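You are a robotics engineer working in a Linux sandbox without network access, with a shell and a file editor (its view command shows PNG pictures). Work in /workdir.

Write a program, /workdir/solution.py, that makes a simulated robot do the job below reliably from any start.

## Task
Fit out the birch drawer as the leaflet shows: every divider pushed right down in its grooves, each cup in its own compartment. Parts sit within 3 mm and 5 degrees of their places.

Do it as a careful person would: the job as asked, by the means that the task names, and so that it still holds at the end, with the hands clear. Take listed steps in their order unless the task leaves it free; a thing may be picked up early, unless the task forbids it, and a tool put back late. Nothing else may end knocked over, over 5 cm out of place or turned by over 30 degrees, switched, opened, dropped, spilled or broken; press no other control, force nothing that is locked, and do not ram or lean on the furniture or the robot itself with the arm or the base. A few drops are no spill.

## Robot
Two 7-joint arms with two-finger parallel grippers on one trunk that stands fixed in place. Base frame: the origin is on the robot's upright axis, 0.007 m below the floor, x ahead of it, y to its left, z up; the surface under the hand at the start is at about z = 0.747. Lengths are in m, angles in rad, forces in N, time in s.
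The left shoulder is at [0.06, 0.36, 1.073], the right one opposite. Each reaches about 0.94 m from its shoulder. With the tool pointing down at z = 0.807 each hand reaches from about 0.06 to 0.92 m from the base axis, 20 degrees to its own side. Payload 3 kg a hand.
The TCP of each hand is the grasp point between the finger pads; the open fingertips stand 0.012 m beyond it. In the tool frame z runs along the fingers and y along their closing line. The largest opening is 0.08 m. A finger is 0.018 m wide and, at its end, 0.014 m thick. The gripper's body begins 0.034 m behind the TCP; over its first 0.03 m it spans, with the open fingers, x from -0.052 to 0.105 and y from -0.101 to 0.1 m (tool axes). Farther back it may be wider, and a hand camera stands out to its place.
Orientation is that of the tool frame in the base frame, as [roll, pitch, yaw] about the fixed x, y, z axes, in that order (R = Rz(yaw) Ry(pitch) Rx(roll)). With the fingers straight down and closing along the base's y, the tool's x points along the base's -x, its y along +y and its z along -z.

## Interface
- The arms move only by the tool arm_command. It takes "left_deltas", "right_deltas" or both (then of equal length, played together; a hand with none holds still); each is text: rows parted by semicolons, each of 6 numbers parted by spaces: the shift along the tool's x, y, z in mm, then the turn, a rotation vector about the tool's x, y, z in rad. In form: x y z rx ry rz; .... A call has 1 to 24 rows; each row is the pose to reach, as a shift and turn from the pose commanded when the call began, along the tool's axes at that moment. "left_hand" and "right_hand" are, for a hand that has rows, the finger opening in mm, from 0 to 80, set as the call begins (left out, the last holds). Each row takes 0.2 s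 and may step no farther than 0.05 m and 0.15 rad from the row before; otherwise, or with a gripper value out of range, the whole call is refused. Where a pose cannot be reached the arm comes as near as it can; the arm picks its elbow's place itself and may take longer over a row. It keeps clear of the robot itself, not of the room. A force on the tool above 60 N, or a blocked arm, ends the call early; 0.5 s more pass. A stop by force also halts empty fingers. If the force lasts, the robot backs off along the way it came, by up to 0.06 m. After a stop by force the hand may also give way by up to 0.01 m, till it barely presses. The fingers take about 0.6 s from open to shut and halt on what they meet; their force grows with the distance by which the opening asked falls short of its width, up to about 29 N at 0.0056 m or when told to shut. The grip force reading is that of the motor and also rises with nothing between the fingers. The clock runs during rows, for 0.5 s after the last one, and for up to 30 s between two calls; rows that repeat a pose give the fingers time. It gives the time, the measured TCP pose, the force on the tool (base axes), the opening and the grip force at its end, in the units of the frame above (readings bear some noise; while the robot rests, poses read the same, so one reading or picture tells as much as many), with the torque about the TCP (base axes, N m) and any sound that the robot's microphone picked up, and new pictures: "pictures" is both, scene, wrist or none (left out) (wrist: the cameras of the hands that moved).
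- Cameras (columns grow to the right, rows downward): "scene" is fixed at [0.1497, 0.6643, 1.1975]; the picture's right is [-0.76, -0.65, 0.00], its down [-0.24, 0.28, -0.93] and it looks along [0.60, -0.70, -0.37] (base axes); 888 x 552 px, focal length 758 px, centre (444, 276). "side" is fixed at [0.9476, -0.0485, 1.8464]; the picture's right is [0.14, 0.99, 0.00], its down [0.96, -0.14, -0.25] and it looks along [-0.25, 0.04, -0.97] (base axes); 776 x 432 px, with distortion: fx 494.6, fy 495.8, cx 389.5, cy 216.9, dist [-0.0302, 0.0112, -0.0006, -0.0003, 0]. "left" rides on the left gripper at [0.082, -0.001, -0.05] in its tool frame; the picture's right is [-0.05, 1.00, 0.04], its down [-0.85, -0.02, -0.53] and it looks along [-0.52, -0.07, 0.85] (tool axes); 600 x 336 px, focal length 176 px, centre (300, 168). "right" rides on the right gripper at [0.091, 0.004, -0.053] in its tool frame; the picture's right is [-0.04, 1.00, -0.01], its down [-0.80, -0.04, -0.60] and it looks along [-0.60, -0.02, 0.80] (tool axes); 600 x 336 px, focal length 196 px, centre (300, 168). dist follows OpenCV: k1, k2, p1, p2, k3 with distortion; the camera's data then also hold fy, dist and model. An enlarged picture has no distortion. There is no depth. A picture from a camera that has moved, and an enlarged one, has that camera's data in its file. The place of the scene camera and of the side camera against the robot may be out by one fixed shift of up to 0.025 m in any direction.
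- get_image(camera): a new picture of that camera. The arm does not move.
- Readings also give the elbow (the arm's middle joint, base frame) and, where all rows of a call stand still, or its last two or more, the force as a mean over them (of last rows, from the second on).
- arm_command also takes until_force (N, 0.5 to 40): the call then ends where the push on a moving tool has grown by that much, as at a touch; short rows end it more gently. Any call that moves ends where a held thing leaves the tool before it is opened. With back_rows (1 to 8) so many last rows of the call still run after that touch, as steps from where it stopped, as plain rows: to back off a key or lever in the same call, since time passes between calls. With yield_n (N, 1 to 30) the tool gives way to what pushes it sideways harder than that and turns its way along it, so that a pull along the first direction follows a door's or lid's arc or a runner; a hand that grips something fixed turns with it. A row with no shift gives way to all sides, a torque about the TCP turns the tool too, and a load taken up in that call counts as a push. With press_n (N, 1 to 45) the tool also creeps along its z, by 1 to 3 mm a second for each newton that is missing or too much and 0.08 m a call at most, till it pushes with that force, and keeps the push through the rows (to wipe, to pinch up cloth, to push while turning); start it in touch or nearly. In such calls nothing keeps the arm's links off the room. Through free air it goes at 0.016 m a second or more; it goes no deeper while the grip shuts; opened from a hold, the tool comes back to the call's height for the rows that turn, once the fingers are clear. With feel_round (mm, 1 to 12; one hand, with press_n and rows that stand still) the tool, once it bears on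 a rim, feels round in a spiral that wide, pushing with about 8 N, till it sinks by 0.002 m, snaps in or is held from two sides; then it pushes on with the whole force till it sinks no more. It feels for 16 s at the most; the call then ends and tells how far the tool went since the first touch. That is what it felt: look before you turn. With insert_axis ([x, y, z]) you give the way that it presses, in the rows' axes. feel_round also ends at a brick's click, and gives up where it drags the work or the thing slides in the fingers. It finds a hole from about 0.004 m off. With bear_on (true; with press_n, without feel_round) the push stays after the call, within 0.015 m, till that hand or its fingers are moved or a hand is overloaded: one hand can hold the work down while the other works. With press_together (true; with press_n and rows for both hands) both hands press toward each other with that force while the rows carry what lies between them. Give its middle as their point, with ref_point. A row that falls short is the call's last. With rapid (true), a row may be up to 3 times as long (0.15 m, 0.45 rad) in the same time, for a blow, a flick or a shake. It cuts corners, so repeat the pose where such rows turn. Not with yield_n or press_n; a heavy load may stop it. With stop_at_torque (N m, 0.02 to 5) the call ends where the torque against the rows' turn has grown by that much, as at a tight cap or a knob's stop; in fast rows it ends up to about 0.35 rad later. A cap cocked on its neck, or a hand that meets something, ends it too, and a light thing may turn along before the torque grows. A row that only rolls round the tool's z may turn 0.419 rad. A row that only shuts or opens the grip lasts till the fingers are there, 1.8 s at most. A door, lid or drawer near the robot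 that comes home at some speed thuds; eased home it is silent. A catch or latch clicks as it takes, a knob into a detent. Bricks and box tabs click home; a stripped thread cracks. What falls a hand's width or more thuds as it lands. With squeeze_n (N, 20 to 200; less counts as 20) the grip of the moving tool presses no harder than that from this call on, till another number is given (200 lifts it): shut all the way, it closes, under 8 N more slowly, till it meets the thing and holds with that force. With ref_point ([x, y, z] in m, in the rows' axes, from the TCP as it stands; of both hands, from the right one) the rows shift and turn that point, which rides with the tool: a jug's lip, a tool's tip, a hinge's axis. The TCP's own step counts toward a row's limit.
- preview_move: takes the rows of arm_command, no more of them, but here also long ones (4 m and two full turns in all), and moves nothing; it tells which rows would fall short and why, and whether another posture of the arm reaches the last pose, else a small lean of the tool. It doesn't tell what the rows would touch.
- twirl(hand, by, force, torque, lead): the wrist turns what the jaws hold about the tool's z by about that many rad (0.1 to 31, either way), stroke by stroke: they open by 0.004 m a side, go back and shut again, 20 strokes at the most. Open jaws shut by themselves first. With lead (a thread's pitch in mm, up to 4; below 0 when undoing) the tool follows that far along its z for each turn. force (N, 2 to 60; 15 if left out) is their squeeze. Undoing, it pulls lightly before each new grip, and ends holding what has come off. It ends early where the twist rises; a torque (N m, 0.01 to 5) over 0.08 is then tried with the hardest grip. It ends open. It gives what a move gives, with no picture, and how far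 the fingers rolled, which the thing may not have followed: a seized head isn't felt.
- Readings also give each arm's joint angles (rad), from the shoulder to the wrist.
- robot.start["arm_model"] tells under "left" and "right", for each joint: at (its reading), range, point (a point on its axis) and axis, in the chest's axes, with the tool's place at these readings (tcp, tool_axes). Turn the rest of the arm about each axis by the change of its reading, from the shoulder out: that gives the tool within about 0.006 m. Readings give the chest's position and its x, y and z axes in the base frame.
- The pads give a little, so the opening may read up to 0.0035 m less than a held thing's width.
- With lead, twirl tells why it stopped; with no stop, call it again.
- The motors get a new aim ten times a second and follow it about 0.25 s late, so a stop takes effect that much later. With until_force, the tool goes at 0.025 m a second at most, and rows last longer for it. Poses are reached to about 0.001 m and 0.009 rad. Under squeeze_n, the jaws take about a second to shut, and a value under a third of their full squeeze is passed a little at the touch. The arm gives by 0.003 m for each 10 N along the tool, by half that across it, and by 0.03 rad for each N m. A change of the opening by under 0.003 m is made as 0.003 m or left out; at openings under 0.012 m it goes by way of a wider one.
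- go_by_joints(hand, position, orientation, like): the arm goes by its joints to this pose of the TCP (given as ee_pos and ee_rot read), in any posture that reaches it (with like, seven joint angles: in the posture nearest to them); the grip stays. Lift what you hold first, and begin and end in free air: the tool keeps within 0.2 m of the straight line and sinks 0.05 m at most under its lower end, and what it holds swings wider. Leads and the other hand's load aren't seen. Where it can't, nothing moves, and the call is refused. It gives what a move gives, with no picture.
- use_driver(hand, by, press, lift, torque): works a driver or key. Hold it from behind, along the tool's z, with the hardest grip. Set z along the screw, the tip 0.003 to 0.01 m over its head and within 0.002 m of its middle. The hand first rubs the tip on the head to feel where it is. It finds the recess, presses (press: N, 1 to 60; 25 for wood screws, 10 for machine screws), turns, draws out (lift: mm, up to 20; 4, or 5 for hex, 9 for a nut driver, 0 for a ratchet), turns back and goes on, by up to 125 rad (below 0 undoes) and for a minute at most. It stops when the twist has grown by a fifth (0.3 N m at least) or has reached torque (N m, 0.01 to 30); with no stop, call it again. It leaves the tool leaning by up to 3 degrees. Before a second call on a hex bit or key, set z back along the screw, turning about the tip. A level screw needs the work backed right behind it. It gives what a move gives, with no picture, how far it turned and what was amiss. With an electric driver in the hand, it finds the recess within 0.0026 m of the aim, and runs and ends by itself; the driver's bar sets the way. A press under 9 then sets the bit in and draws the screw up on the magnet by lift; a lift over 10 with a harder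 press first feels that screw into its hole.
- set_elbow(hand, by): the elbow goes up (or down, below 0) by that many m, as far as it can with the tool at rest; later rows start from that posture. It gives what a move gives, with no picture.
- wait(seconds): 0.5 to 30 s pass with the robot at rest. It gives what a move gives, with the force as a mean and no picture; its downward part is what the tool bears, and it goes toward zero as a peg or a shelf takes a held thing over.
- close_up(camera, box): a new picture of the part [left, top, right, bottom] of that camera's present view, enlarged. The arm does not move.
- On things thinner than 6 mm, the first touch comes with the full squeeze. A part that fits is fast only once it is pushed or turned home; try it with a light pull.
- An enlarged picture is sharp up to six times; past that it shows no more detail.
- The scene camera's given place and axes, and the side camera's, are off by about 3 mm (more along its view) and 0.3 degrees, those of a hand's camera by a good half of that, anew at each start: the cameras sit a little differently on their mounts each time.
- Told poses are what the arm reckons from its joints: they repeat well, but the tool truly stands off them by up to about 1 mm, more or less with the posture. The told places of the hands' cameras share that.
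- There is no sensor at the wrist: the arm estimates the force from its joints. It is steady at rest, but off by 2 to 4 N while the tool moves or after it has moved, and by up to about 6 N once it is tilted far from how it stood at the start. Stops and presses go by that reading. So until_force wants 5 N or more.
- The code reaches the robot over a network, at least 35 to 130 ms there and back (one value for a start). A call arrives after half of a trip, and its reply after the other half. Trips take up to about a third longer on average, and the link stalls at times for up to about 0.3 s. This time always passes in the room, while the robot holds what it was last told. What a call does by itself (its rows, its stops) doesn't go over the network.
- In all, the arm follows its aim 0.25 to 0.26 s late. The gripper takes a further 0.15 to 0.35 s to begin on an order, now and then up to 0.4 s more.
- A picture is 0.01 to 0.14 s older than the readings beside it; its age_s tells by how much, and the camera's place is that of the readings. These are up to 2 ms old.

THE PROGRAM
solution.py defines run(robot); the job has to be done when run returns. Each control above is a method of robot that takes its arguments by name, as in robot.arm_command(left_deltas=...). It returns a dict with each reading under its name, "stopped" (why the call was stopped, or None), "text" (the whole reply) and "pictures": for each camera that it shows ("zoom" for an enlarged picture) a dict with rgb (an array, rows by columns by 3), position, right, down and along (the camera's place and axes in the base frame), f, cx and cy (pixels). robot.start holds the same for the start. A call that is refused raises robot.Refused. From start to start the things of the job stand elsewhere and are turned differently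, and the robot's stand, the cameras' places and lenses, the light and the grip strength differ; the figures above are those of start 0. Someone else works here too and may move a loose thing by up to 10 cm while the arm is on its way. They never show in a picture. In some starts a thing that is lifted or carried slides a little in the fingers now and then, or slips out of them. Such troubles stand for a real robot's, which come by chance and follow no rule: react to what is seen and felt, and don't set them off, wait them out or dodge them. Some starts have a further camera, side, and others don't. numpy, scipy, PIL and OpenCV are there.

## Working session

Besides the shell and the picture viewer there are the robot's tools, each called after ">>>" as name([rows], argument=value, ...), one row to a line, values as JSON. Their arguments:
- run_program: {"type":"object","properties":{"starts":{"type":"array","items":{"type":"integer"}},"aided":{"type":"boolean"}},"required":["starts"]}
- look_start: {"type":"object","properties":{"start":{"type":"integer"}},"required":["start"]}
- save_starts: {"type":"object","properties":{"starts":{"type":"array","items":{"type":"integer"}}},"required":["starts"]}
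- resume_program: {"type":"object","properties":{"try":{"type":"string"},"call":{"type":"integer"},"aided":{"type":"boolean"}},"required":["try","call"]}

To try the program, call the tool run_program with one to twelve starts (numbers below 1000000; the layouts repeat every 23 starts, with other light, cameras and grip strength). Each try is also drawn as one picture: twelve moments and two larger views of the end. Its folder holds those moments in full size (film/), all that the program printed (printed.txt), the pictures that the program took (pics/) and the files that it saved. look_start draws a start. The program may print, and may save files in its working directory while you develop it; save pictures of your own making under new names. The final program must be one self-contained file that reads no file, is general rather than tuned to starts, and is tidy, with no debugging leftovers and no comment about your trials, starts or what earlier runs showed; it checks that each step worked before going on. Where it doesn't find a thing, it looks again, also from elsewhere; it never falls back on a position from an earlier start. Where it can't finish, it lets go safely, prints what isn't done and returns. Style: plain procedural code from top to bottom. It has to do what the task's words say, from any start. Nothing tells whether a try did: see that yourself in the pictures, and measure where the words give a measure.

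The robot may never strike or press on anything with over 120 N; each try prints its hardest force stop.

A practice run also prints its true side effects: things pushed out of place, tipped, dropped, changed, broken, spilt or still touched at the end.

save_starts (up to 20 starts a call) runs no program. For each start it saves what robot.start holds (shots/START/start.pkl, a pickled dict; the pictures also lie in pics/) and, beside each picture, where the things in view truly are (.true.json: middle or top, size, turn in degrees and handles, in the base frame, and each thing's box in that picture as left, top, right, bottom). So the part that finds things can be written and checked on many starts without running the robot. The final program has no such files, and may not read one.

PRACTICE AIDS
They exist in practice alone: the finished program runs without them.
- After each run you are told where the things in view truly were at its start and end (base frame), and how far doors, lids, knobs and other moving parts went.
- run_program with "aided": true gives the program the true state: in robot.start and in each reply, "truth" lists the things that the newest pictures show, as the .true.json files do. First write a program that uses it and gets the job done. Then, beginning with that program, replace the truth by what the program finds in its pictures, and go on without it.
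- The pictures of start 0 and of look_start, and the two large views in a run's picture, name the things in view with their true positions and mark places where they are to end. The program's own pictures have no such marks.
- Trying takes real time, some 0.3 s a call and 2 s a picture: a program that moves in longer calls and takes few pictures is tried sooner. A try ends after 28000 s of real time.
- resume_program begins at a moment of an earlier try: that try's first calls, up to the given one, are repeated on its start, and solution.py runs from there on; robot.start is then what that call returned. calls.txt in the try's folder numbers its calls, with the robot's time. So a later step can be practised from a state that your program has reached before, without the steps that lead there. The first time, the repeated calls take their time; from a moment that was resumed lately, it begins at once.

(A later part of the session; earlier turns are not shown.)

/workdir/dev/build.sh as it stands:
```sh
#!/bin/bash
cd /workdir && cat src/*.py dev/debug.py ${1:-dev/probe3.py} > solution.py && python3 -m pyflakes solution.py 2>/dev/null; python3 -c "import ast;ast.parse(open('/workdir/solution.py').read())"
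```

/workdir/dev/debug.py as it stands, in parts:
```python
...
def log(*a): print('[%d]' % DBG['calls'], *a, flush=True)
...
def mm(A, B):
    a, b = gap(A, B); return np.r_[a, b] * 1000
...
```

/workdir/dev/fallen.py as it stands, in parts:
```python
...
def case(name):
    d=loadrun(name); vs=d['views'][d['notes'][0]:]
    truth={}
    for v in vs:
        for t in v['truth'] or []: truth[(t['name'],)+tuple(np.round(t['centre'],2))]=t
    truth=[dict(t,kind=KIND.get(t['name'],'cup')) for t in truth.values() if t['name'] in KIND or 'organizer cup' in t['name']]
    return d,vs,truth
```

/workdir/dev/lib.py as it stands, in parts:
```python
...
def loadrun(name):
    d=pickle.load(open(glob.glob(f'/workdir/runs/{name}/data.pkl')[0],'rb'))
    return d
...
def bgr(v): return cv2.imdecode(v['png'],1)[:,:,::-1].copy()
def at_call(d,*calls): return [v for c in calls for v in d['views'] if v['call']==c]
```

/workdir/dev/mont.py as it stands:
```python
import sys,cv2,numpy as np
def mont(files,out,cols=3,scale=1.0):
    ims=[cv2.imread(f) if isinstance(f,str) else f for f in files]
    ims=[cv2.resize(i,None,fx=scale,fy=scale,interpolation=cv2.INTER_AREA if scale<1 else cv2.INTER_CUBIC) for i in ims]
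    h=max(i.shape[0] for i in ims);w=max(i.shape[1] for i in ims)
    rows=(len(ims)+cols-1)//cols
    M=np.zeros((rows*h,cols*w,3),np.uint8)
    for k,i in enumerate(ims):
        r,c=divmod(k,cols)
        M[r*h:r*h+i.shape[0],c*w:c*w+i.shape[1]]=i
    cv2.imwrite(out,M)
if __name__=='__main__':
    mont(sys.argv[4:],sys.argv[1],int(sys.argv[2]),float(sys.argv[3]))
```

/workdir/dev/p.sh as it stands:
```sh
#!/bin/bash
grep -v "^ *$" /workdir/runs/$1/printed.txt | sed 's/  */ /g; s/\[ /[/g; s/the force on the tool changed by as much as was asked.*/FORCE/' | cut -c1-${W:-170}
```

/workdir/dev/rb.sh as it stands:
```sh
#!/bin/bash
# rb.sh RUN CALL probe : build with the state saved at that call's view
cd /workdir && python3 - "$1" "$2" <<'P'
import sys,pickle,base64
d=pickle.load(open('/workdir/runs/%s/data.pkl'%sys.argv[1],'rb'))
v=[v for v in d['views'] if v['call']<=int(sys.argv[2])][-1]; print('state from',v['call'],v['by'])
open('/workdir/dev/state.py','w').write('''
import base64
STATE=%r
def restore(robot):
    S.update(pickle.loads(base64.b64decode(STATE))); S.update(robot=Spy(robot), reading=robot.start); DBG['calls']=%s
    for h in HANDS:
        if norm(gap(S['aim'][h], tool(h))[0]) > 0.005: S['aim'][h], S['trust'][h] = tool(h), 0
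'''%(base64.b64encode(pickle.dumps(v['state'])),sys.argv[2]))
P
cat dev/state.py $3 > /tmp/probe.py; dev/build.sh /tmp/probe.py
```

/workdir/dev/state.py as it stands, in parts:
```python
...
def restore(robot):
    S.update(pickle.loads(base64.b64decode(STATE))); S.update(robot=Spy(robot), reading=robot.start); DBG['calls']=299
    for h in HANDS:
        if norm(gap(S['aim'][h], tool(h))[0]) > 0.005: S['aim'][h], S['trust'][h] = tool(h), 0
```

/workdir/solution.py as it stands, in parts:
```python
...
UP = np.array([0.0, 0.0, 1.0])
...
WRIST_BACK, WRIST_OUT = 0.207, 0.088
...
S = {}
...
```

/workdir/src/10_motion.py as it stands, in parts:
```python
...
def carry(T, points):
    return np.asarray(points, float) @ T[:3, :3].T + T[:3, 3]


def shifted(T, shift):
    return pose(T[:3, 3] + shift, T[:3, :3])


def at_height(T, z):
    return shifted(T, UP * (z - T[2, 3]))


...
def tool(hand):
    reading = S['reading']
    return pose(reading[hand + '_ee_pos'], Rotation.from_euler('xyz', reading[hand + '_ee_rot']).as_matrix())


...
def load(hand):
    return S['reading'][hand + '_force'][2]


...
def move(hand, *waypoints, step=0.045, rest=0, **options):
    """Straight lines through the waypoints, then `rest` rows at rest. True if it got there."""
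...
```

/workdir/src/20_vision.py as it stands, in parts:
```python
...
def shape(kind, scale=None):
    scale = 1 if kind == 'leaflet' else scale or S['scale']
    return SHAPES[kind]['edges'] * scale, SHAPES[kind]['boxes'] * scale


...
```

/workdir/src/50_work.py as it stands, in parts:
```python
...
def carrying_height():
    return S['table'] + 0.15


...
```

```bash
cd /workdir && cat dev/show.py dev/lib.py; W=170 dev/p.sh 019_start100 | grep -v FORCE | sed -n '201,230p;269,275p'; ls runs/019_start100/film; ls runs/019_start100/pics | tail -42 | head -12
```

```text
exec(open('/workdir/dev/lib.py').read())
d=loadrun(sys.argv[1]); ims=[]
for v in at_call(d,*map(int,sys.argv[3:])):
    im=bgr(v); cv2.putText(im,str(v['call']),(4,16),0,0.6,(0,255,255),2); ims.append(im)
mont(ims,'/workdir/dev/'+sys.argv[2],3 if len(ims)>4 else 2)
import glob,pickle,sys,time
sys.path.insert(0,'/workdir/dev')
from mont import mont
for f in sorted(glob.glob('/workdir/src/*.py')): exec(compile(open(f).read(),f,'exec'))
np.set_printoptions(precision=4,suppress=True,linewidth=160)
def mkview(p):
    im=p['rgb'].astype(np.float32)
    return dict(image=im,smooth=cv2.GaussianBlur(im,(0,0),0.6),eye=eye_of(p),f=p['f'],centre=np.array([p['cx'],p['cy']]),tool=p['tool'],blinds=[(p['tool'],hand_boxes(p['width']))],hand=p['hand'],tag=p.get('tag'),width=p['width'])
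def sets():
    for f in sorted(glob.glob('/workdir/runs/00[67]_start*/data.pkl')):
        d=pickle.load(open(f,'rb')); d['views']=[mkview(p) for p in d['pics']]; d['name']=f.split('/')[-2]; yield d
def draw(view,items,k=2,solids=()):
    im=cv2.resize(view['image'].astype(np.uint8),None,fx=k,fy=k,interpolation=cv2.INTER_CUBIC)[:,:,::-1].copy()
    for edges,boxes,T in items:
        p,_=visible_marks(view,edges,T,list(solids)+[(T2,b) for _,b,T2 in items])
        if len(p)==0: continue
        for u,v in (project(view,carry(T,p))+0.5)*k-0.5:
            cv2.circle(im,(int(round(u)),int(round(v))),1 if k>1.5 else 0,(255,0,255),-1)
    return im
def item(kind,T,s): return SHAPES[kind]['edges']*s,SHAPES[kind]['boxes']*s,T
def top_outline(kind,s):
    e=SHAPES[kind]['edges']; return e[(e[:,:,2]>e[:,:,2].max()-1e-6).all(1)]*s
def log(*a): print(*a)
def mm(A,B):
    a,b=gap(A,B); return np.r_[a,b]*1000
def loadrun(name):
    d=pickle.load(open(glob.glob(f'/workdir/runs/{name}/data.pkl')[0],'rb'))
    return d
def V(v,state=True):
    v=dict(v); im=cv2.imdecode(v['png'],1).astype(np.float32)
    v.update(image=im,smooth=cv2.GaussianBlur(im,(0,0),0.6),field=edge_field(im))
    if state: S.update(pickle.loads(pickle.dumps(v['state'])))
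    return v
def bgr(v): return cv2.imdecode(v['png'],1)[:,:,::-1].copy()
def at_call(d,*calls): return [v for c in calls for v in d['views'] if v['call']==c]
[257] cross divider direct right cost 0.4 [0. 0. 38.] pitch -0.00 roll 0.00
[259] relocate short [0.22 0.39 -0. 0. 0. -5.34] 0.93
[261] shut 0.0106 33.2
[265] drawer [-0. 0.1 -0.18 0.11 0.78 -1.52] 0.90
[266] register [0.71 0.02 0.99 -0.1 -4.51 -1.04] 0.86
[266] part [1.03 -0.13 -3.06 -0.36 1.97 0.69] 0.53
[266] seat [0.16 -1.36 -0. 0. -0. 1. ] span 0.2
[267] A [-0.88 0.07 3.87 -0.67 -0.03 9.52]
[268] B [0.54 -0.33 -1.6 0.81 -0.11 4.84]
[269] D [0.89 -0.55 -1.62 0.89 -0.67 -1.25]
[270] register [0.46 0.42 1.06 -0.17 -3.91 -1.34] 0.83
[270] part [-0.87 -0. 3.64 0. 5.37 0. ] 0.53
[270] D2 [0.04 -0.55 1.81 0.04 -0.66 2.6 ]
[270] MISSED THE GROOVE
[273] drawer [0.08 -0.24 0.3 -0.15 0.1 -0.43] 0.91
[274] register [0.74 -0.23 2.05 0.08 7.54 -0.24] 0.54
[274] part [0.44 -0.08 -1.16 1.23 7.83 -3.92] 0.56
[274] seat [2.04 -0.09 0. -0. -0. 5.07] span 2.4
[275] A [-1.71 -0.7 1.93 -1.47 -0.44 8.05]
[276] B [0.5 -0.07 -3.94 0.74 0.02 2.12]
[277] D [0.84 -0.06 -4.91 0.84 -0.29 -4.77]
[278] register [1.31 0.31 0.23 1.26 -4.15 0.16] 0.70
[278] part [-0.86 0. 2.46 0. -0.84 -0. ] 0.43
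[278] D2 [-0.02 -0.06 -2.42 -0.02 -0.29 -2.34]
[279] depth 17.3
[283] preload 0.6 40.1
[284] pressed [-1.82 -2.79 15.29 6.6 -0.97 8. ] [0.1, 1.8, 4.2]
[286] register [1.66 1.79 0.16 -2.34 -3.04 0.57] 0.70
[286] part [0.48 -0. -1.35 -0. -10.35 -0. ] 0.76
[286] proud [0.76 0.58]
[331] white cup relay right cost 2.8 [0. 29.22 63.99] pitch -0.60 roll 0.00
[333] relocate cup [-0.52 0.3 0. -0. -0. -0. ] 0.76
[335] shut 0.0049 33.3
[339] down [-0.4 -0.12 -0.54 6.48 3. -0.17]
[341] white cup direct left cost 0.0 [-29.22 0. 63.99] pitch -0.00 roll 0.00
[344] relocate cup [3.78 -4.49 0. -0. -0. 0. ] 0.27
white cup: the part is not where it was; looking again.
00_0s.png
01_24s.png
02_97s.png
03_127s.png
04_159s.png
05_201s.png
06_285s.png
07_354s.png
08_439s.png
09_548s.png
10_757s.png
11_814s.png
413_zoom.json
413_zoom.png
415_zoom.json
415_zoom.png
419_zoom.json
419_zoom.png
421_zoom.json
421_zoom.png
423_zoom.json
423_zoom.png
425_zoom.json
425_zoom.png
```

```bash
cd /workdir && python3 - <<'E'
exec(open('dev/lib.py').read())
d=loadrun('019_start100'); ims=[]
for c in (266,270,278,333):
    v=at_call(d,c)[0]; ims.append(bgr(v))
r=[v for v in d['views'] if v['hand']=='right' and v['call']>345][0]; ims.append(bgr(r))
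ims.append(cv2.resize(cv2.imread('runs/019_start100/film/11_814s.png'),(600,336)))
mont(ims,'dev/a.png',2)
E
```

```text
(no output)
```

View /workdir/dev/a.png

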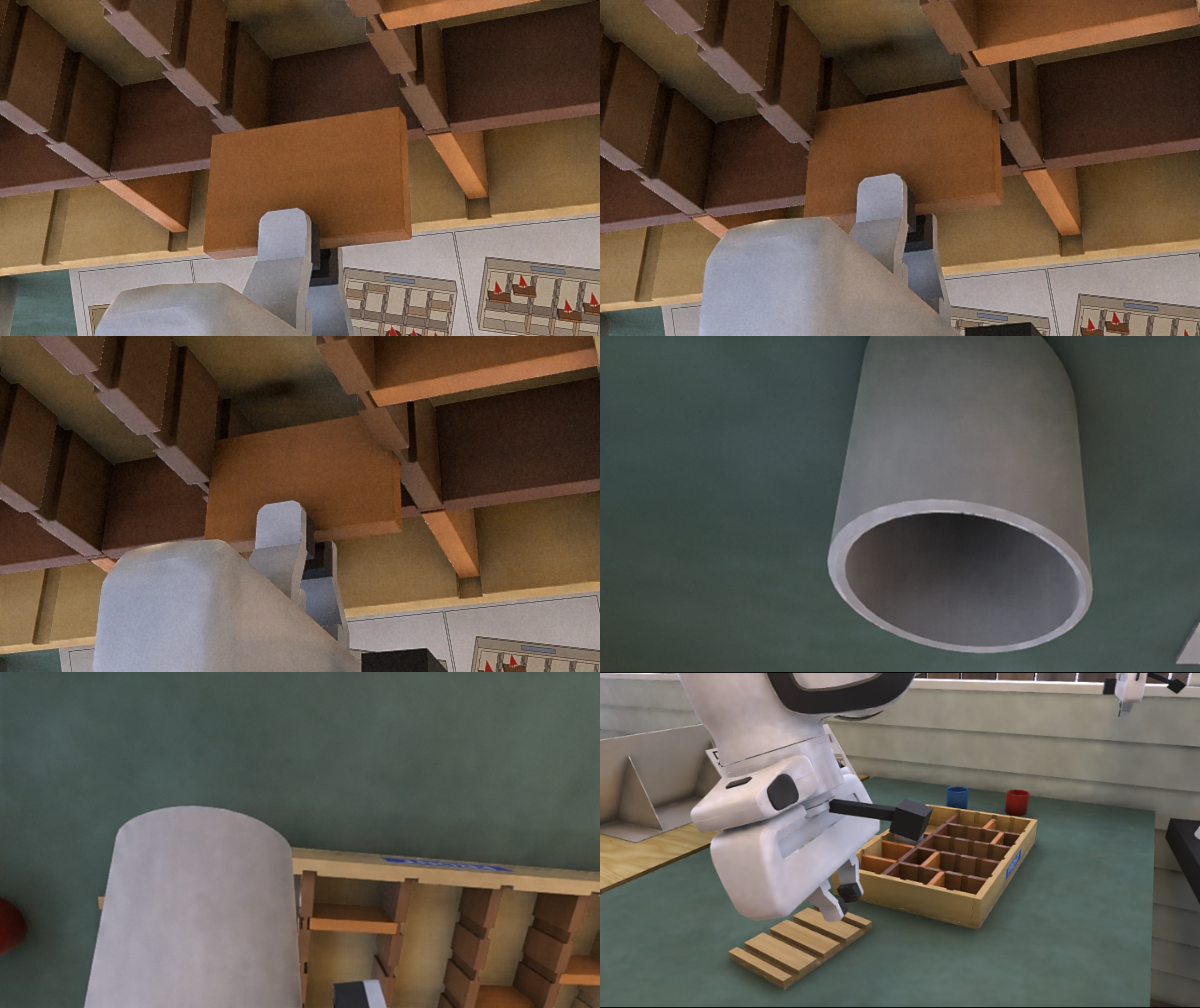

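```bash
cd /workdir && python3 - <<'E'
exec(open('dev/lib.py').read())
d=loadrun('019_start100')
print([(v['call'],v['hand'],v['width']) for v in d['views'] if v['call']>330 and v['hand']=='right'][:4])
r=[v for v in d['views'] if v['hand']=='right' and v['call']>345][0]
print(r['tool'], r['state']['scale'])
for t in r['truth']:
    if 'white' in t['name']: print(t, carry(inv(r['tool']),t['centre']))
E
grep -h "cup relay\|cup direct" runs/01[6-9]*/printed.txt | awk '{print $4,$(NF-2)}' | sort | uniq -c; sed -n 339,342p runs/019_start100/calls.txt
```

```text
[(333, 'right', 0.022), (361, 'right', 0.016), (363, 'right', 0.016), (365, 'right', 0.016)]
[[-0.9428  0.0063 -0.3333  0.5406]
 [ 0.0052  1.      0.0043 -0.1128]
 [ 0.3333  0.0023 -0.9428  0.9682]
 [ 0.      0.      0.      1.    ]] 1.066565692151322
{'name': 'white organizer cup', 'centre': [0.516, -0.145, 0.948], 'size': [0.062, 0.06, 0.066], 'yaw': -106.0, 'tilt': 54, 'foot_top_z': [0.896, 1.0]} [ 0.0163 -0.0324  0.0271]
     28 direct -0.00
      2 direct -0.10
      2 direct -0.20
      1 direct -0.40
     12 direct 0.00
      3 direct 0.20
      3 relay -0.00
      1 relay -0.20
      2 relay -0.30
      1 relay -0.60
      1 relay -0.70
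      1 relay 0.00
339 707.0 s arm_command
340 708.8 s arm_command
341 710.5 s arm_command
342 713.9 s arm_command
```

```bash
cd /workdir && cat dev/fallen.py dev/probe5.py; for r in runs/016_start49 runs/018_start*; do echo "== $r"; W=260 dev/p.sh $(basename $r) | grep -E "SETBACK|\] rail|\] leaflet|\] drawer \[[0-9]{3}|found rail|pull|DROP|drop" | head -6; done
```

```text
exec(open('/workdir/dev/lib.py').read())
KIND = {'long drawer rail': 'rail', 'grooved divider': 'grooved', 'short divider': 'short'}
def case(name):
    d=loadrun(name); vs=d['views'][d['notes'][0]:]
    truth={}
    for v in vs:
        for t in v['truth'] or []: truth[(t['name'],)+tuple(np.round(t['centre'],2))]=t
    truth=[dict(t,kind=KIND.get(t['name'],'cup')) for t in truth.values() if t['name'] in KIND or 'organizer cup' in t['name']]
    return d,vs,truth

def run(robot):
    set_up(Spy(robot))
    rng = np.random.default_rng(int(robot.start['pictures']['left']['rgb'].sum()))
    global free_hands
    def free_hands(): raise Stuck('setback')
    try:
        for h in HANDS: calibrate(h)
        wide = find_drawer()
        find_leaflet([wide] + survey())
        k = rng.choice([0, 1, 2, 3, 6, 9]); log('K', k)
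        steps = leaflet()
        for step in steps[:k]:
            do_step(*step)
        for kind in COUNT:
            step = [s for s in steps[k:] if s[1] == kind]
            if not step: continue
            name, kind, place = step[0]
            thing = min([t for t in S['things'] if t['kind'] == kind and 'place' not in t], key=lambda t: t['T'][0, 3])
            plan = plans(thing, [S['drawer']['T'] @ place], 3.5) or plans(thing, rest_places(thing), 16)
            if not plan: continue
            _, hand, width, grip, hold, goal = plan
            take(hand, thing, width, grip, hold)
            A = at_height(S['aim'][hand], carrying_height()); B = at_height(goal @ hold, carrying_height())
            f = max(0, rng.uniform(-0.15, 1)); log('DROP', kind, f)
            travel(hand, between(A, B, f), carrying_height())
            send(hand, [S['aim'][hand]] * 8, width=0.03)
            S['things'] = [t for t in S['things'] if t is not thing]
    except (Stuck, Setback) as e:
        log('STUCK', e)
    finally:
        for h in HANDS: send(h, [S['aim'][h]], width=0.08); park(h)
        log('NOW', truth_now())
        DBG['notes'].append(len(DBG['views']))
        first = [(-0.17, 0.11), (0.02, 0.11), (0.2, 0.11), (0.2, 0.36), (0.02, 0.36), (-0.15, 0.33)]
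        second = [(-0.26, 0.04), (-0.06, 0.02), (0.14, 0.02), (0.12, 0.24), (0.1, 0.42), (-0.07, 0.42), (-0.07, 0.24), (-0.26, 0.24)]
        for spots in (first, second):
            middle = S['drawer']['T'][:2, 3]
            look_down([middle + (x, side * y) for side in (1, -1) for x, y in spots] + [middle + (spots[1][0], 0.54)])
        dump()
        print(' ' * 2500)
== runs/016_start49
[9] drawer [666.52 -55.42 734.48] 179.05566854653787 390.6618100702585
[37] found rail 0.80 [859.86 46.66 740.28] 93 [0.14 0.34]
[37] leaflet 0.87 [952.67 -33.31 737.23] -5.380013050185894
[37] rail relay left cost 7.6 [56.09 0. 38.51] pitch -0.10 roll 0.20
[47] rail direct left cost 0.4 [0. 0. 33.51] pitch -0.00 roll 0.00
[54] SETBACK [('long drawer rail', [0.515, -0.022, 0.741], 89.0, 90)]
== runs/018_start69
[37] found rail 0.92 [848.91 2.64 752.71] 94 [0.09 0.36]
[37] leaflet 1.00 [917.67 -42.7 752.24] -1.0214830600428737
[37] rail relay left cost 8.0 [72.08 0. 36.58] pitch -0.50 roll 0.05
[47] rail direct left cost 0.4 [0. 0. 31.58] pitch -0.00 roll 0.00
[128] DROP grooved 0.07523071009529686
[135] DROP short 0.11184943732429772
== runs/018_start70
[37] found rail 0.70 [900.54 -135.07 745.25] 90 [-0.54 0.07]
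[37] leaflet 0.77 [954.59 -150.35 744.69] -7.295941404700871
[37] pull
[51] rail relay right cost 8.1 [-0. 0. 38.54] pitch -0.30 roll 0.40
[61] rail direct right cost 0.3 [-0. 0. 38.54] pitch -0.00 roll 0.00
[210] DROP short 0.20371388955579103
== runs/018_start71
[37] found rail 0.76 [874.56 5.66 749.64] 88 [-1.56 0.34]
[37] leaflet 0.97 [922.04 -108.92 749.85] -0.1512233761505335
[42] DROP rail 0.45892553781965784
[49] DROP grooved 0.8480184978049988
[57] DROP short 0.5873253956396491
[64] DROP cup 0.2606856661159741
== runs/018_start72
[37] found rail 0.62 [862.15 46.93 741.7 ] 94 [-2.15 0.07]
[37] leaflet 0.77 [949.09 -32.97 745.7 ] -6.573596507419984
[42] DROP rail 0.7879883960502992
[50] DROP grooved 0.6040750892282574
[57] DROP short 0
[64] DROP cup 0.5416832647032778
== runs/018_start73
[39] found rail 0.67 [856.38 -258.08 743.71] 81 [-0.38 -1.92]
[39] leaflet 0.99 [926.11 -307.86 744.41] -17.994593519638972
[39] rail direct right cost 1.4 [-0. 0. 35.15] pitch -0.10 roll 0.00
[134] SETBACK [('birch drawer', [0.681, -0.228, 0.768], -94.0, 0), ('long drawer rail', [0.728, -0.233, 0.766], 86.0, 0), ('grooved divider', [0.639, -0.265, 0.773], 175.0, 3), ('grooved divider', [0.646, -0.187, 0.766], 175.0, 0), ('grooved divider', [0.651, 
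== runs/018_start74
[37] found rail 0.89 [871.14 -131.38 749.34] 88 [-0.14 0.38]
[37] leaflet 0.94 [984.19 -49.58 748.5 ] -6.930794324689504
[37] rail relay right cost 5.3 [-0. 0. 37.17] pitch -0.20 roll 0.20
[48] rail direct right cost 0.4 [-0. 0. 32.17] pitch -0.00 roll 0.00
[55] SETBACK [('long drawer rail', [0.393, -0.001, 0.749], 92.0, 90)]
== runs/018_start75
[37] found rail 0.87 [839.76 -38.77 750.29] 100 [0.24 0.77]
[37] leaflet 0.97 [928.15 -63.8 749.32] -7.992401300379261
[37] rail relay left cost 6.2 [78.45 0. 35.26] pitch -0.40 roll 0.00
[47] rail direct left cost 0.4 [0. 0. 35.26] pitch -0.00 roll 0.00
[222] DROP short 0.505520482018228
[229] DROP cup 0.5841362633932046
== runs/018_start76
[37] found rail 0.85 [879.42 -20.48 755.68] 84 [0.58 0.48]
[37] leaflet 0.96 [958.99 -16.93 755.52] -0.7999639874490945
[37] rail relay right cost 10.9 [-151.84 0. 33.25] pitch -0.20 roll 0.10
[48] rail direct left cost 0.4 [0. 0. 33.25] pitch -0.00 roll 0.00
[120] DROP grooved 0.6015506069042361
[128] DROP short 0.90076674304306
== runs/018_start77
[37] found rail 0.65 [886.26 -4.52 746.94] 79 [0.74 -1.48]
[37] leaflet 0.80 [954.57 -65.01 747.25] -7.484695203592079
[37] rail relay right cost 10.1 [-144.96 0. 42.96] pitch -0.30 roll 0.05
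[48] rail direct right cost 0.4 [-0. 0. 37.96] pitch -0.00 roll 0.00
[99] DROP grooved 0
[106] DROP short 0.7276085599472074
== runs/018_start78
[37] found rail 0.85 [877.51 -11.24 751.54] 94 [0.49 -0.76]
[37] leaflet 0.93 [947.85 -28.29 750.18] -7.559260668834789
[37] rail relay left cost 11.8 [163.9 0. 36.68] pitch -0.40 roll 0.10
[44] SETBACK [('long drawer rail', [0.84, -0.002, 0.759], 93.0, 113)]
== runs/018_start79
[37] found rail 0.83 [874.85 18.4 737.58] 95 [-0.85 -0.4 ]
[37] leaflet 0.85 [923.58 -126.87 737.95] -1.5635293113949509
[37] rail relay left cost 11.1 [159.42 0. 35.4 ] pitch -0.40 roll 0.05
[47] rail direct right cost 0.4 [-0. 0. 35.4] pitch -0.00 roll 0.00
[78] DROP grooved 0.35398655694957193
== runs/018_start80
[37] found rail 0.81 [914.01 79.79 752.07] 77 [-1.01 0.21]
[37] leaflet 0.81 [961.89 56.31 752.66] -5.348637768436136
[42] DROP grooved 0.1771645507831204
[49] DROP short 0.9938609926660708
[57] DROP cup 0.4707130534118026
```

```bash
cd /workdir && python3 - <<'E'
exec(open('dev/fallen.py').read())
ims=[]
for k in range(69,81):
    d,vs,truth=case('018_start%d'%k); st=vs[0]['state']; D=st['drawer']['T']
    for t in truth:
        if t['tilt']>4: print(k,t['kind'],(carry(inv(D),t['centre'])*1000).round().astype(int),'x %.2f'%t['centre'][0],'yaw',t['yaw'],'tilt',t['tilt'],'z',((np.array(t['foot_top_z'])-st['table'])*1000).round())
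    f=sorted(glob.glob('runs/018_start%d/film/*.png'%k))[-1]; im=cv2.imread(f); 
    h,w=im.shape[:2]; im=cv2.resize(im[int(h*.25):int(h*.95),int(w*.15):int(w*.9)],(500,290)); cv2.putText(im,str(k),(4,16),0,0.6,(0,255,255),2); ims.append(im)
E
```

```text
69 short [-115 -224   15] x 0.57 yaw -104.0 tilt 89 z [-0. 30.]
69 short [ -95 -273   26] x 0.60 yaw -101.0 tilt 14 z [ 5. 48.]
69 cup [-42 -44  32] x 0.64 yaw -88.0 tilt 89 z [ 1. 63.]
70 short [ -35 -286   42] x 0.61 yaw 169.0 tilt 90 z [11. 70.]
70 short [ -10 -278   32] x 0.63 yaw -101.0 tilt 14 z [ 6. 56.]
70 cup [ -37 -164   38] x 0.63 yaw -103.0 tilt 90 z [ 6. 68.]
71 rail [38 35 41] x 0.67 yaw 89.0 tilt 90 z [ 6. 77.]
71 grooved [-55  31  11] x 0.58 yaw -67.0 tilt 90 z [ 6. 16.]
71 short [ -71 -101   11] x 0.56 yaw 33.0 tilt 90 z [ 6. 16.]
71 cup [  -8 -235   28] x 0.62 yaw -99.0 tilt 89 z [-3. 59.]
72 rail [174 -63   5] x 0.49 yaw 89.0 tilt 90 z [0. 9.]
74 rail [-316   78    5] x 0.39 yaw 92.0 tilt 90 z [ 0. 10.]
75 short [ -51 -147   11] x 0.58 yaw 1.0 tilt 90 z [ 6. 16.]
75 cup [ 85 -93  63] x 0.71 yaw 74.0 tilt 43 z [ 14. 112.]
76 grooved [ -60 -140   40] x 0.68 yaw -179.0 tilt 93 z [ 5. 75.]
76 short [ 77 146  10] x 0.60 yaw -80.0 tilt 90 z [ 5. 15.]
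77 cup [-202 -191   32] x 0.44 yaw 54.0 tilt 89 z [-13.  74.]
78 rail [174  53  14] x 0.84 yaw 93.0 tilt 113 z [-0. 28.]
80 short [-63 137  12] x 0.66 yaw 162.0 tilt 90 z [ 7. 18.]
80 cup [-1359   926  -709] x -0.54 yaw -35.0 tilt 89 z [-743. -675.]
80 cup [-1390   936  -709] x -0.57 yaw 159.0 tilt 89 z [-752. -666.]
```

```bash
cd /workdir && W=210 dev/p.sh 019_start102 | grep -v FORCE | grep -E "REPLY|direct|relay|looking|SETBACK|STUCK|\] drawer \[[0-9]{3}|found cup" | grep -v "REPLY None stops" | cut -c1-200 | head -32; echo; W=230 dev/p.sh 019_start103 | grep -v FORCE | grep -E "REPLY|direct|relay|looking|SETBACK|STUCK|\] drawer \[[0-9]{3}|found rail|leaflet|pull" | grep -v "REPLY None stops"| head -12
```

```text
[9] drawer [645.68 -21.2 732.19] -5.5459326134289055 406.90368208979834
[37] found cup 0.91 [785.41 -329.03 732.19] -0 [-0.41 0.03]
[37] found cup 0.90 [787.76 -404.64 732.19] -0 [0.24 -0.36]
[37] found cup 0.81 [678.62 -471.23 732.19] 0 [0.38 0.23]
[37] rail relay left cost 11.1 [159.14 0. 35.32] pitch -0.40 roll 0.05
[47] rail direct right cost 0.4 [-0. 0. 35.32] pitch -0.00 roll 0.00
[72] grooved divider direct left cost 1.0 [20.14 0. 35.32] pitch -0.00 roll 0.00
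[95] grooved divider direct left cost 1.0 [20.14 0. 35.32] pitch -0.00 roll 0.00
[117] grooved divider direct left cost 1.0 [20.14 0. 35.32] pitch -0.00 roll 0.00
[151] grooved divider direct left cost 1.0 [20.14 0. 35.32] pitch -0.00 roll 0.00
[173] back divider direct right cost 2.3 [-12.09 0. 35.32] pitch -0.30 roll 0.00
[195] back divider direct right cost 0.7 [0. 0. 35.32] pitch -0.00 roll 0.00
[216] back divider direct right cost 0.3 [0. 0. 35.32] pitch -0.00 roll 0.00
[238] cross divider direct right cost 0.4 [0. 0. 35.32] pitch -0.00 roll 0.00
[259] cross divider direct right cost 0.4 [0. 0. 35.32] pitch -0.00 roll 0.00
[281] cross divider direct right cost 0.4 [0. 0. 35.32] pitch -0.00 roll 0.00
cross divider: there is no way to take the cross divider; looking again.
[304] SETBACK []
[334] found cup 0.92 [785.47 -329.13 732.19] -0 [-0.47 0.13]
[334] found cup 0.91 [787.81 -404.84 732.19] -0 [0.19 -0.16]
[334] found cup 0.87 [678.67 -471.51 732.19] 0 [0.33 0.51]
[334] cross divider direct right cost 0.5 [0. 0. 35.32] pitch -0.00 roll 0.00
[357] white cup relay right cost 0.0 [0. 27.6 60.43] pitch -0.00 roll 0.00
[367] white cup direct left cost 0.0 [-27.6 0. 60.43] pitch -0.00 roll 0.00
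[368] REPLY stopped in row 7 (right hand): the arm was blocked (forearm on something outside); the commanded pose is now the measured one the right forearm leant on something, up to 135 N | hardest pr
[369] REPLY None hardest press of base, trunk or arm so far: 38 N | stops so far: 1
[371] REPLY None hardest press of base, trunk or arm so far: 38 N | stops so far: 1
[372] REPLY None hardest press of base, trunk or arm so far: 38 N | stops so far: 1
[373] REPLY None hardest press of base, trunk or arm so far: 38 N | stops so far: 1
[374] REPLY None hardest press of base, trunk or arm so far: 38 N | stops so far: 1
[375] REPLY None hardest press of base, trunk or arm so far: 38 N | stops so far: 1
[378] REPLY None hardest press of base, trunk or arm so far: 38 N | stops so far: 1

[9] drawer [705.98 25.03 747.11] -6.269598137938976 430.5604402177865
[37] found rail 0.60 [912.84 79.42 753.5 ] 77 [0.16 0.58]
[37] leaflet 0.70 [960.73 55.51 751.33] -4.9965909031384275
[37] pull
[49] rail relay right cost 13.1 [-168.39 0. 37.96] pitch -0.70 roll 0.10
[55] REPLY stopped in row 11 (right hand): the arm was blocked (forearm on something outside); the commanded pose is now the measured one the right forearm leant on something, up to 72 N | stops so far: 1 | stopped in row 11 (righ
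rail: the arm could not go on; looking again.
[56] SETBACK [('birch drawer', [0.627, 0.043, 0.779], -96.0, 0), ('long drawer rail', [0.56, 0.029, 0.881], 86.0, 2)]
[57] REPLY stopped in row 2 (right hand): the arm was blocked (forearm on something outside); the commanded pose is now the measured one the right forearm leant on something, up to 38 N | stops so far: 2 | stopped in row 2 (right 
[58] REPLY None the right forearm leant on something, up to 23 N | stops so far: 2
[59] REPLY stopped in row 2 (right hand): the arm was blocked (forearm on something outside); the commanded pose is now the measured one the right forearm leant on something, up to 52 N | hardest press of base, trunk or arm so far
[60] REPLY stopped in row 3 (right hand): the arm was blocked; the commanded pose is now the measured one the right forearm leant on something, up to 41 N | hardest press of base, trunk or arm so far: 44 N | stops so far: 4 | stop
```

```bash
cd /workdir && ls runs/019_start103/film runs/019_start102/film | tr '\n' ' '; sed -n '55p' runs/019_start103/calls.txt; sed -n '368p;383p' runs/019_start102/calls.txt; python3 - <<'E'
import cv2,glob,numpy as np,pickle
a=[sorted(glob.glob('/workdir/runs/019_start%d/film/*'%k))[i] for k,i in ((103,5),(103,6),(102,10),(102,11))]
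ims=[cv2.resize(cv2.imread(f),(640,400)) for f in a]
cv2.imwrite('/workdir/dev/a.png',np.vstack([np.hstack(ims[:2]),np.hstack(ims[2:])]))
s=pickle.load(open('/workdir/shots/0/start.pkl','rb'))
print(s['arm_model']['right'])
E
```

```text
runs/019_start102/film: 00_0s.png 01_50s.png 02_121s.png 03_195s.png 04_319s.png 05_494s.png 06_656s.png 07_879s.png 08_990s.png 09_1189s.png 10_1352s.png 11_1505s.png  runs/019_start103/film: 00_0s.png 01_18s.png 02_30s.png 03_52s.png 04_95s.png 05_113s.png 06_129s.png 07_146s.png 08_165s.png 09_224s.png 10_250s.png 11_295s.png 55 128.8 s arm_command
368 744.7 s arm_command
383 774.2 s arm_command
{'at': [0.04992, -0.05184, -0.01292, 2.08864, -0.0007, 1.10462, 0.03752], 'range': [[-2.86234, 2.86234], [-1.72788, 1.72788], [-2.86234, 2.86234], [0.10472, 3.03687], [-2.86234, 2.86234], [-0.57596, 3.12414], [-3.64774, 2.07694]], 'point': [[0.06, -0.36, 0.0], [0.06, -0.36, 0.0], [0.0437, -0.3608, 0.3156], [0.126, -0.3578, 0.3198], [0.5059, -0.3436, 0.221], [0.5059, -0.3436, 0.221], [0.5938, -0.3403, 0.114]], 'axis': [[0.0, 0.0, 1.0], [-0.0499, 0.9988, 0.0], [-0.0517, -0.0026, 0.9987], [-0.037, 0.9993, 0.0007], [0.8927, 0.0334, -0.4494], [-0.0373, 0.9993, 0.0001], [0.0002, 0.0001, -1.0]], 'slides': [False, False, False, False, False, False, False], 'tcp': [0.5938, -0.3403, 0.014], 'tool_axes': [[-1.0, 0.0002, -0.0002], [0.0002, 1.0, 0.0001], [0.0002, 0.0001, -1.0]]}
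```

View /workdir/dev/a.png

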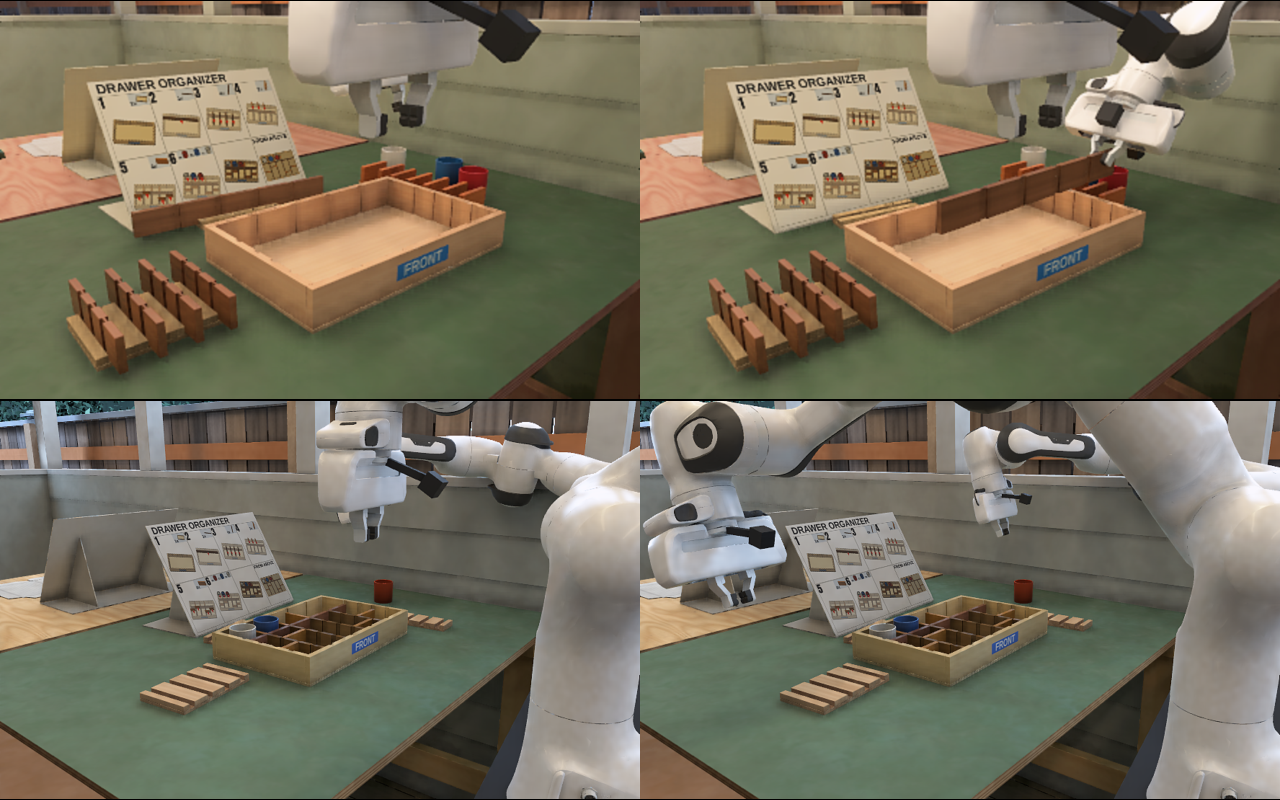

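```bash
cd /workdir && cat > dev/probe7.py <<'E'

def swivel(hand):
    T = tool(hand); s = S['shoulder'][hand]
    arm = T[:3, 3] - WRIST_BACK * T[:3, 2] - s; arm /= norm(arm)
    left = np.cross(UP, arm); left /= norm(left)
    e = np.array(S['reading'][hand + '_elbow']) - s
    return np.arctan2(e @ left, e @ np.cross(arm, left))
def run(robot):
    restore(robot)
    hand = 'right'
    def tell(tag): log(tag, tool(hand)[:3, 3], np.array(S['reading'][hand + '_elbow']), '%.2f' % swivel(hand), np.array(S['reading'][hand + '_joint angles']), S['reading']['time_s'])
    tell('start')
    def up(by):
        T = tool(hand); r = S['reading'] = S['robot'].set_elbow(hand=hand, by=by); tell('up'); log(mm(T, tool(hand)), r['stopped'], [l for l in r['text'].split('\n') if not l.startswith(('time', 'left_', 'right_', 'chest'))])
    up(0.2)
    move(hand, at_height(S['aim'][hand], carrying_height())); tell('lift')
    for i in range(6):
        move(hand, shifted(S['aim'][hand], [-0.08, -0.012, 0])); tell('go')
        up(0.2)
    print(' ' * 2500)
E
dev/rb.sh 019_start103 54 dev/probe7.py
```

```text
state from 51 take
```

>>> resume_program(try="019_start103", call=54)

```text
start 103: the program ran to its end; ended at 141 s after 14 calls; force stops 0; side effects: org rail is still touched; picture: runs/033_start103/film.png
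truly, at the start (base frame, m): birch drawer middle [0.706, 0.026, 0.779], turned -96.0 degrees; long drawer rail middle [0.913, 0.08, 0.777], turned 77.0 degrees; grooved divider middle [0.693, 0.471, 0.777], turned 173.0 degrees; grooved divider middle [0.687, 0.424, 0.777], turned 173.0 degrees; grooved divider middle [0.681, 0.376, 0.777], turned 173.0 degrees; grooved divider middle [0.675, 0.328, 0.777], turned 173.0 degrees; short divider middle [0.579, -0.249, 0.777], turned -95.0 degrees; short divider middle [0.622, -0.256, 0.777], turned -94.0 degrees; short divider middle [0.668, -0.257, 0.777], turned -95.0 degrees; short divider middle [0.712, -0.261, 0.777], turned -95.0 degrees; short divider middle [0.757, -0.265, 0.777], turned -95.0 degrees; short divider middle [0.801, -0.28, 0.777], turned -96.0 degrees; short divider middle [0.846, -0.273, 0.777], turned -95.0 degrees; white organizer cup middle [0.868, -0.378, 0.78], turned -92.0 degrees; blue organizer cup middle [0.712, -0.382, 0.78], turned -167.0 degrees; red organizer cup middle [0.632, -0.348, 0.78], turned -102.0 degrees
truly, at the end (base frame, m): birch drawer middle [0.627, 0.043, 0.779], turned -96.0 degrees; long drawer rail middle [0.435, 0.008, 0.883], turned 77.0 degrees; grooved divider middle [0.693, 0.471, 0.777], turned 173.0 degrees; grooved divider middle [0.687, 0.424, 0.777], turned 173.0 degrees; grooved divider middle [0.681, 0.376, 0.777], turned 173.0 degrees; grooved divider middle [0.675, 0.328, 0.777], turned 173.0 degrees; short divider middle [0.579, -0.249, 0.777], turned -95.0 degrees; short divider middle [0.622, -0.256, 0.777], turned -94.0 degrees; short divider middle [0.668, -0.257, 0.777], turned -95.0 degrees; short divider middle [0.712, -0.261,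 0.777], turned -95.0 degrees; short divider middle [0.757, -0.265, 0.777], turned -95.0 degrees; short divider middle [0.801, -0.28, 0.777], turned -96.0 degrees; short divider middle [0.846, -0.273, 0.777], turned -95.0 degrees; white organizer cup middle [0.868, -0.378, 0.78], turned -92.0 degrees; blue organizer cup middle [0.712, -0.382, 0.78], turned -167.0 degrees; red organizer cup middle [0.632, -0.348, 0.78], turned -102.0 degrees
```

```bash
cd /workdir && W=240 dev/p.sh 033_start103 | cut -d' ' -f2-
```

```text
start [0.88 -0.09 0.82] [0.38 -0.32 1.05] -0.73 [-0.03 1.44 0.7 0.72 -0.05 0.77 -1.37] 126.0
up [0.88 -0.09 0.82] [0.38 -0.31 1.06] -0.55 [-0. 1.41 0.62 0.72 0.06 0.77 -1.41] 127.0
[0.07 -0.12 -0.04 -0. 0. 0. ] None ['right hand out of reach, approached as far as the arm can: row 1']
lift [0.88 -0.09 0.9 ] [0.38 -0.33 1.12] -0.47 [-0.04 1.21 0.58 0.89 0.13 0.78 -1.37] 128.1
go [0.8 -0.1 0.9] [0.35 -0.38 1.21] -0.48 [-0.24 0.93 0.67 1.51 0.21 0.49 -1.44] 129.9
up [0.8 -0.1 0.9] [0.35 -0.34 1.23] -0.22 [-0.05 0.84 0.43 1.48 0.56 0.55 -1.64] 131.1
[-0.01 -0.1 0.02 -0.64 0.89 -0.89] None ['right hand out of reach, approached as far as the arm can: row 1']
go [0.72 -0.11 0.9 ] [0.31 -0.36 1.28] -0.24 [-0.19 0.65 0.57 1.86 0.7 0.4 -1.79] 132.8
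up [0.72 -0.11 0.9 ] [0.3 -0.34 1.29] -0.13 [-0.05 0.61 0.41 1.84 0.87 0.46 -1.88] 133.8
[-0.08 0.11 -0.47 -0. -0. 0. ] None ['right hand out of reach, approached as far as the arm can: row 1']
go [0.64 -0.12 0.9 ] [0.26 -0.35 1.33] -0.12 [-0.16 0.44 0.54 2.12 1.07 0.38 -2.07] 134.9
up [0.64 -0.12 0.9 ] [0.26 -0.35 1.33] -0.13 [-0.16 0.44 0.54 2.12 1.07 0.38 -2.07] 135.8
[-0.31 -0.27 0.04 -0. -0. 0. ] None ['right hand out of reach, approached as far as the arm can: row 1']
go [0.56 -0.13 0.9 ] [0.22 -0.35 1.36] -0.07 [-0.26 0.27 0.66 2.36 1.34 0.37 -2.27] 136.8
up [0.56 -0.13 0.9 ] [0.22 -0.35 1.36] -0.07 [-0.26 0.27 0.66 2.36 1.34 0.37 -2.28] 137.6
[-0.13 0.11 -0.04 -0. -0. 0. ] None ['right hand out of reach, approached as far as the arm can: row 1']
go [0.48 -0.15 0.9 ] [0.15 -0.33 1.39] 0.03 [-0.28 0.06 0.72 2.58 1.59 0.45 -2.43] 138.7
up [0.48 -0.15 0.9 ] [0.15 -0.33 1.39] 0.02 [-0.28 0.06 0.72 2.58 1.6 0.45 -2.44] 139.6
[0.26 0.17 0.42 0.36 1.88 -1.02] None ['right hand out of reach, approached as far as the arm can: row 1']
go [0.4 -0.16 0.9 ] [0.07 -0.31 1.4 ] 0.15 [-0.22 -0.19 0.73 2.81 1.78 0.57 -2.49] 140.6
up [0.4 -0.16 0.9 ] [0.07 -0.31 1.4 ] 0.15 [-0.22 -0.2 0.74 2.81 1.78 0.57 -2.48] 141.4
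[-1.4 0.95 -0.12 -1.29 -0.2 -1.52] None ['right hand out of reach, approached as far as the arm can: row 1']
```

```bash
cd /workdir && W=210 dev/p.sh 019_start102 | grep -E "found short" | cut -d' ' -f1,4-; W=210 dev/p.sh 019_start97 | grep -E "found cup|SETBACK" | head -8; grep -h "found" runs/01[6-9]*/printed.txt | grep -E "^\[3[0-9]\]" | awk '{k=$3; b=int($4*10); h[k" "b]++} END{for(x in h) print x,h[x]}' | sort | tr '\n' ';'
```

```text
[37] 0.93 [693.05 -318.47 738.23] 86 [-0.05 -0.53]
[37] 0.89 [439.82 -301.78 738.23] 86 [0.18 -0.22]
[37] 0.86 [481.92 -304.61 738.23] 86 [0.08 -0.39]
[37] 0.85 [650.83 -315.68 738.23] 86 [0.17 -0.32]
[37] 0.81 [608.33 -318.52 738.23] 88 [-0.33 -0.48]
[37] 0.81 [566.25 -310.13 738.23] 86 [-0.25 0.13]
[37] 0.74 [864.11 16.4 738.23] 95 [-171.11 -335.4 ]
[334] 0.84 [523.79 -300.54 738.23] 87 [0.21 -0.46]
[37] found cup 0.90 [567.76 -466.53 744.19] -0 [0.24 0.53]
[37] found cup 0.85 [741.29 -490.3 744.19] -0 [-0.29 0.3 ]
[37] found cup 0.85 [850.15 -570.74 744.19] 0 [-0.15 -0.26]
[322] SETBACK [('birch drawer', [0.7, -0.104, 0.773], -95.0, 0), ('white organizer cup', [0.452, -0.375, 0.771], -93.0, 89)]
[352] found cup 0.87 [849.96 -570.93 744.19] 0 [0.04 -0.07]
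[352] found cup 0.86 [741.08 -490.21 744.19] -0 [-0.08 0.21]
[390] found cup 0.62 [1011.85 12.52 744.19] 0 [-270.85 -502.52]
[391] SETBACK [('birch drawer', [0.7, -0.104, 0.773], -95.0, 0), ('white organizer cup', [0.452, -0.375, 0.771], -93.0, 89)]
cup 6 5;cup 7 12;cup 8 42;cup 9 22;grooved 6 9;grooved 7 37;grooved 8 59;grooved 9 3;rail 6 4;rail 7 5;rail 8 16;rail 9 2;short 6 7;short 7 35;short 8 101;short 9 46;
```

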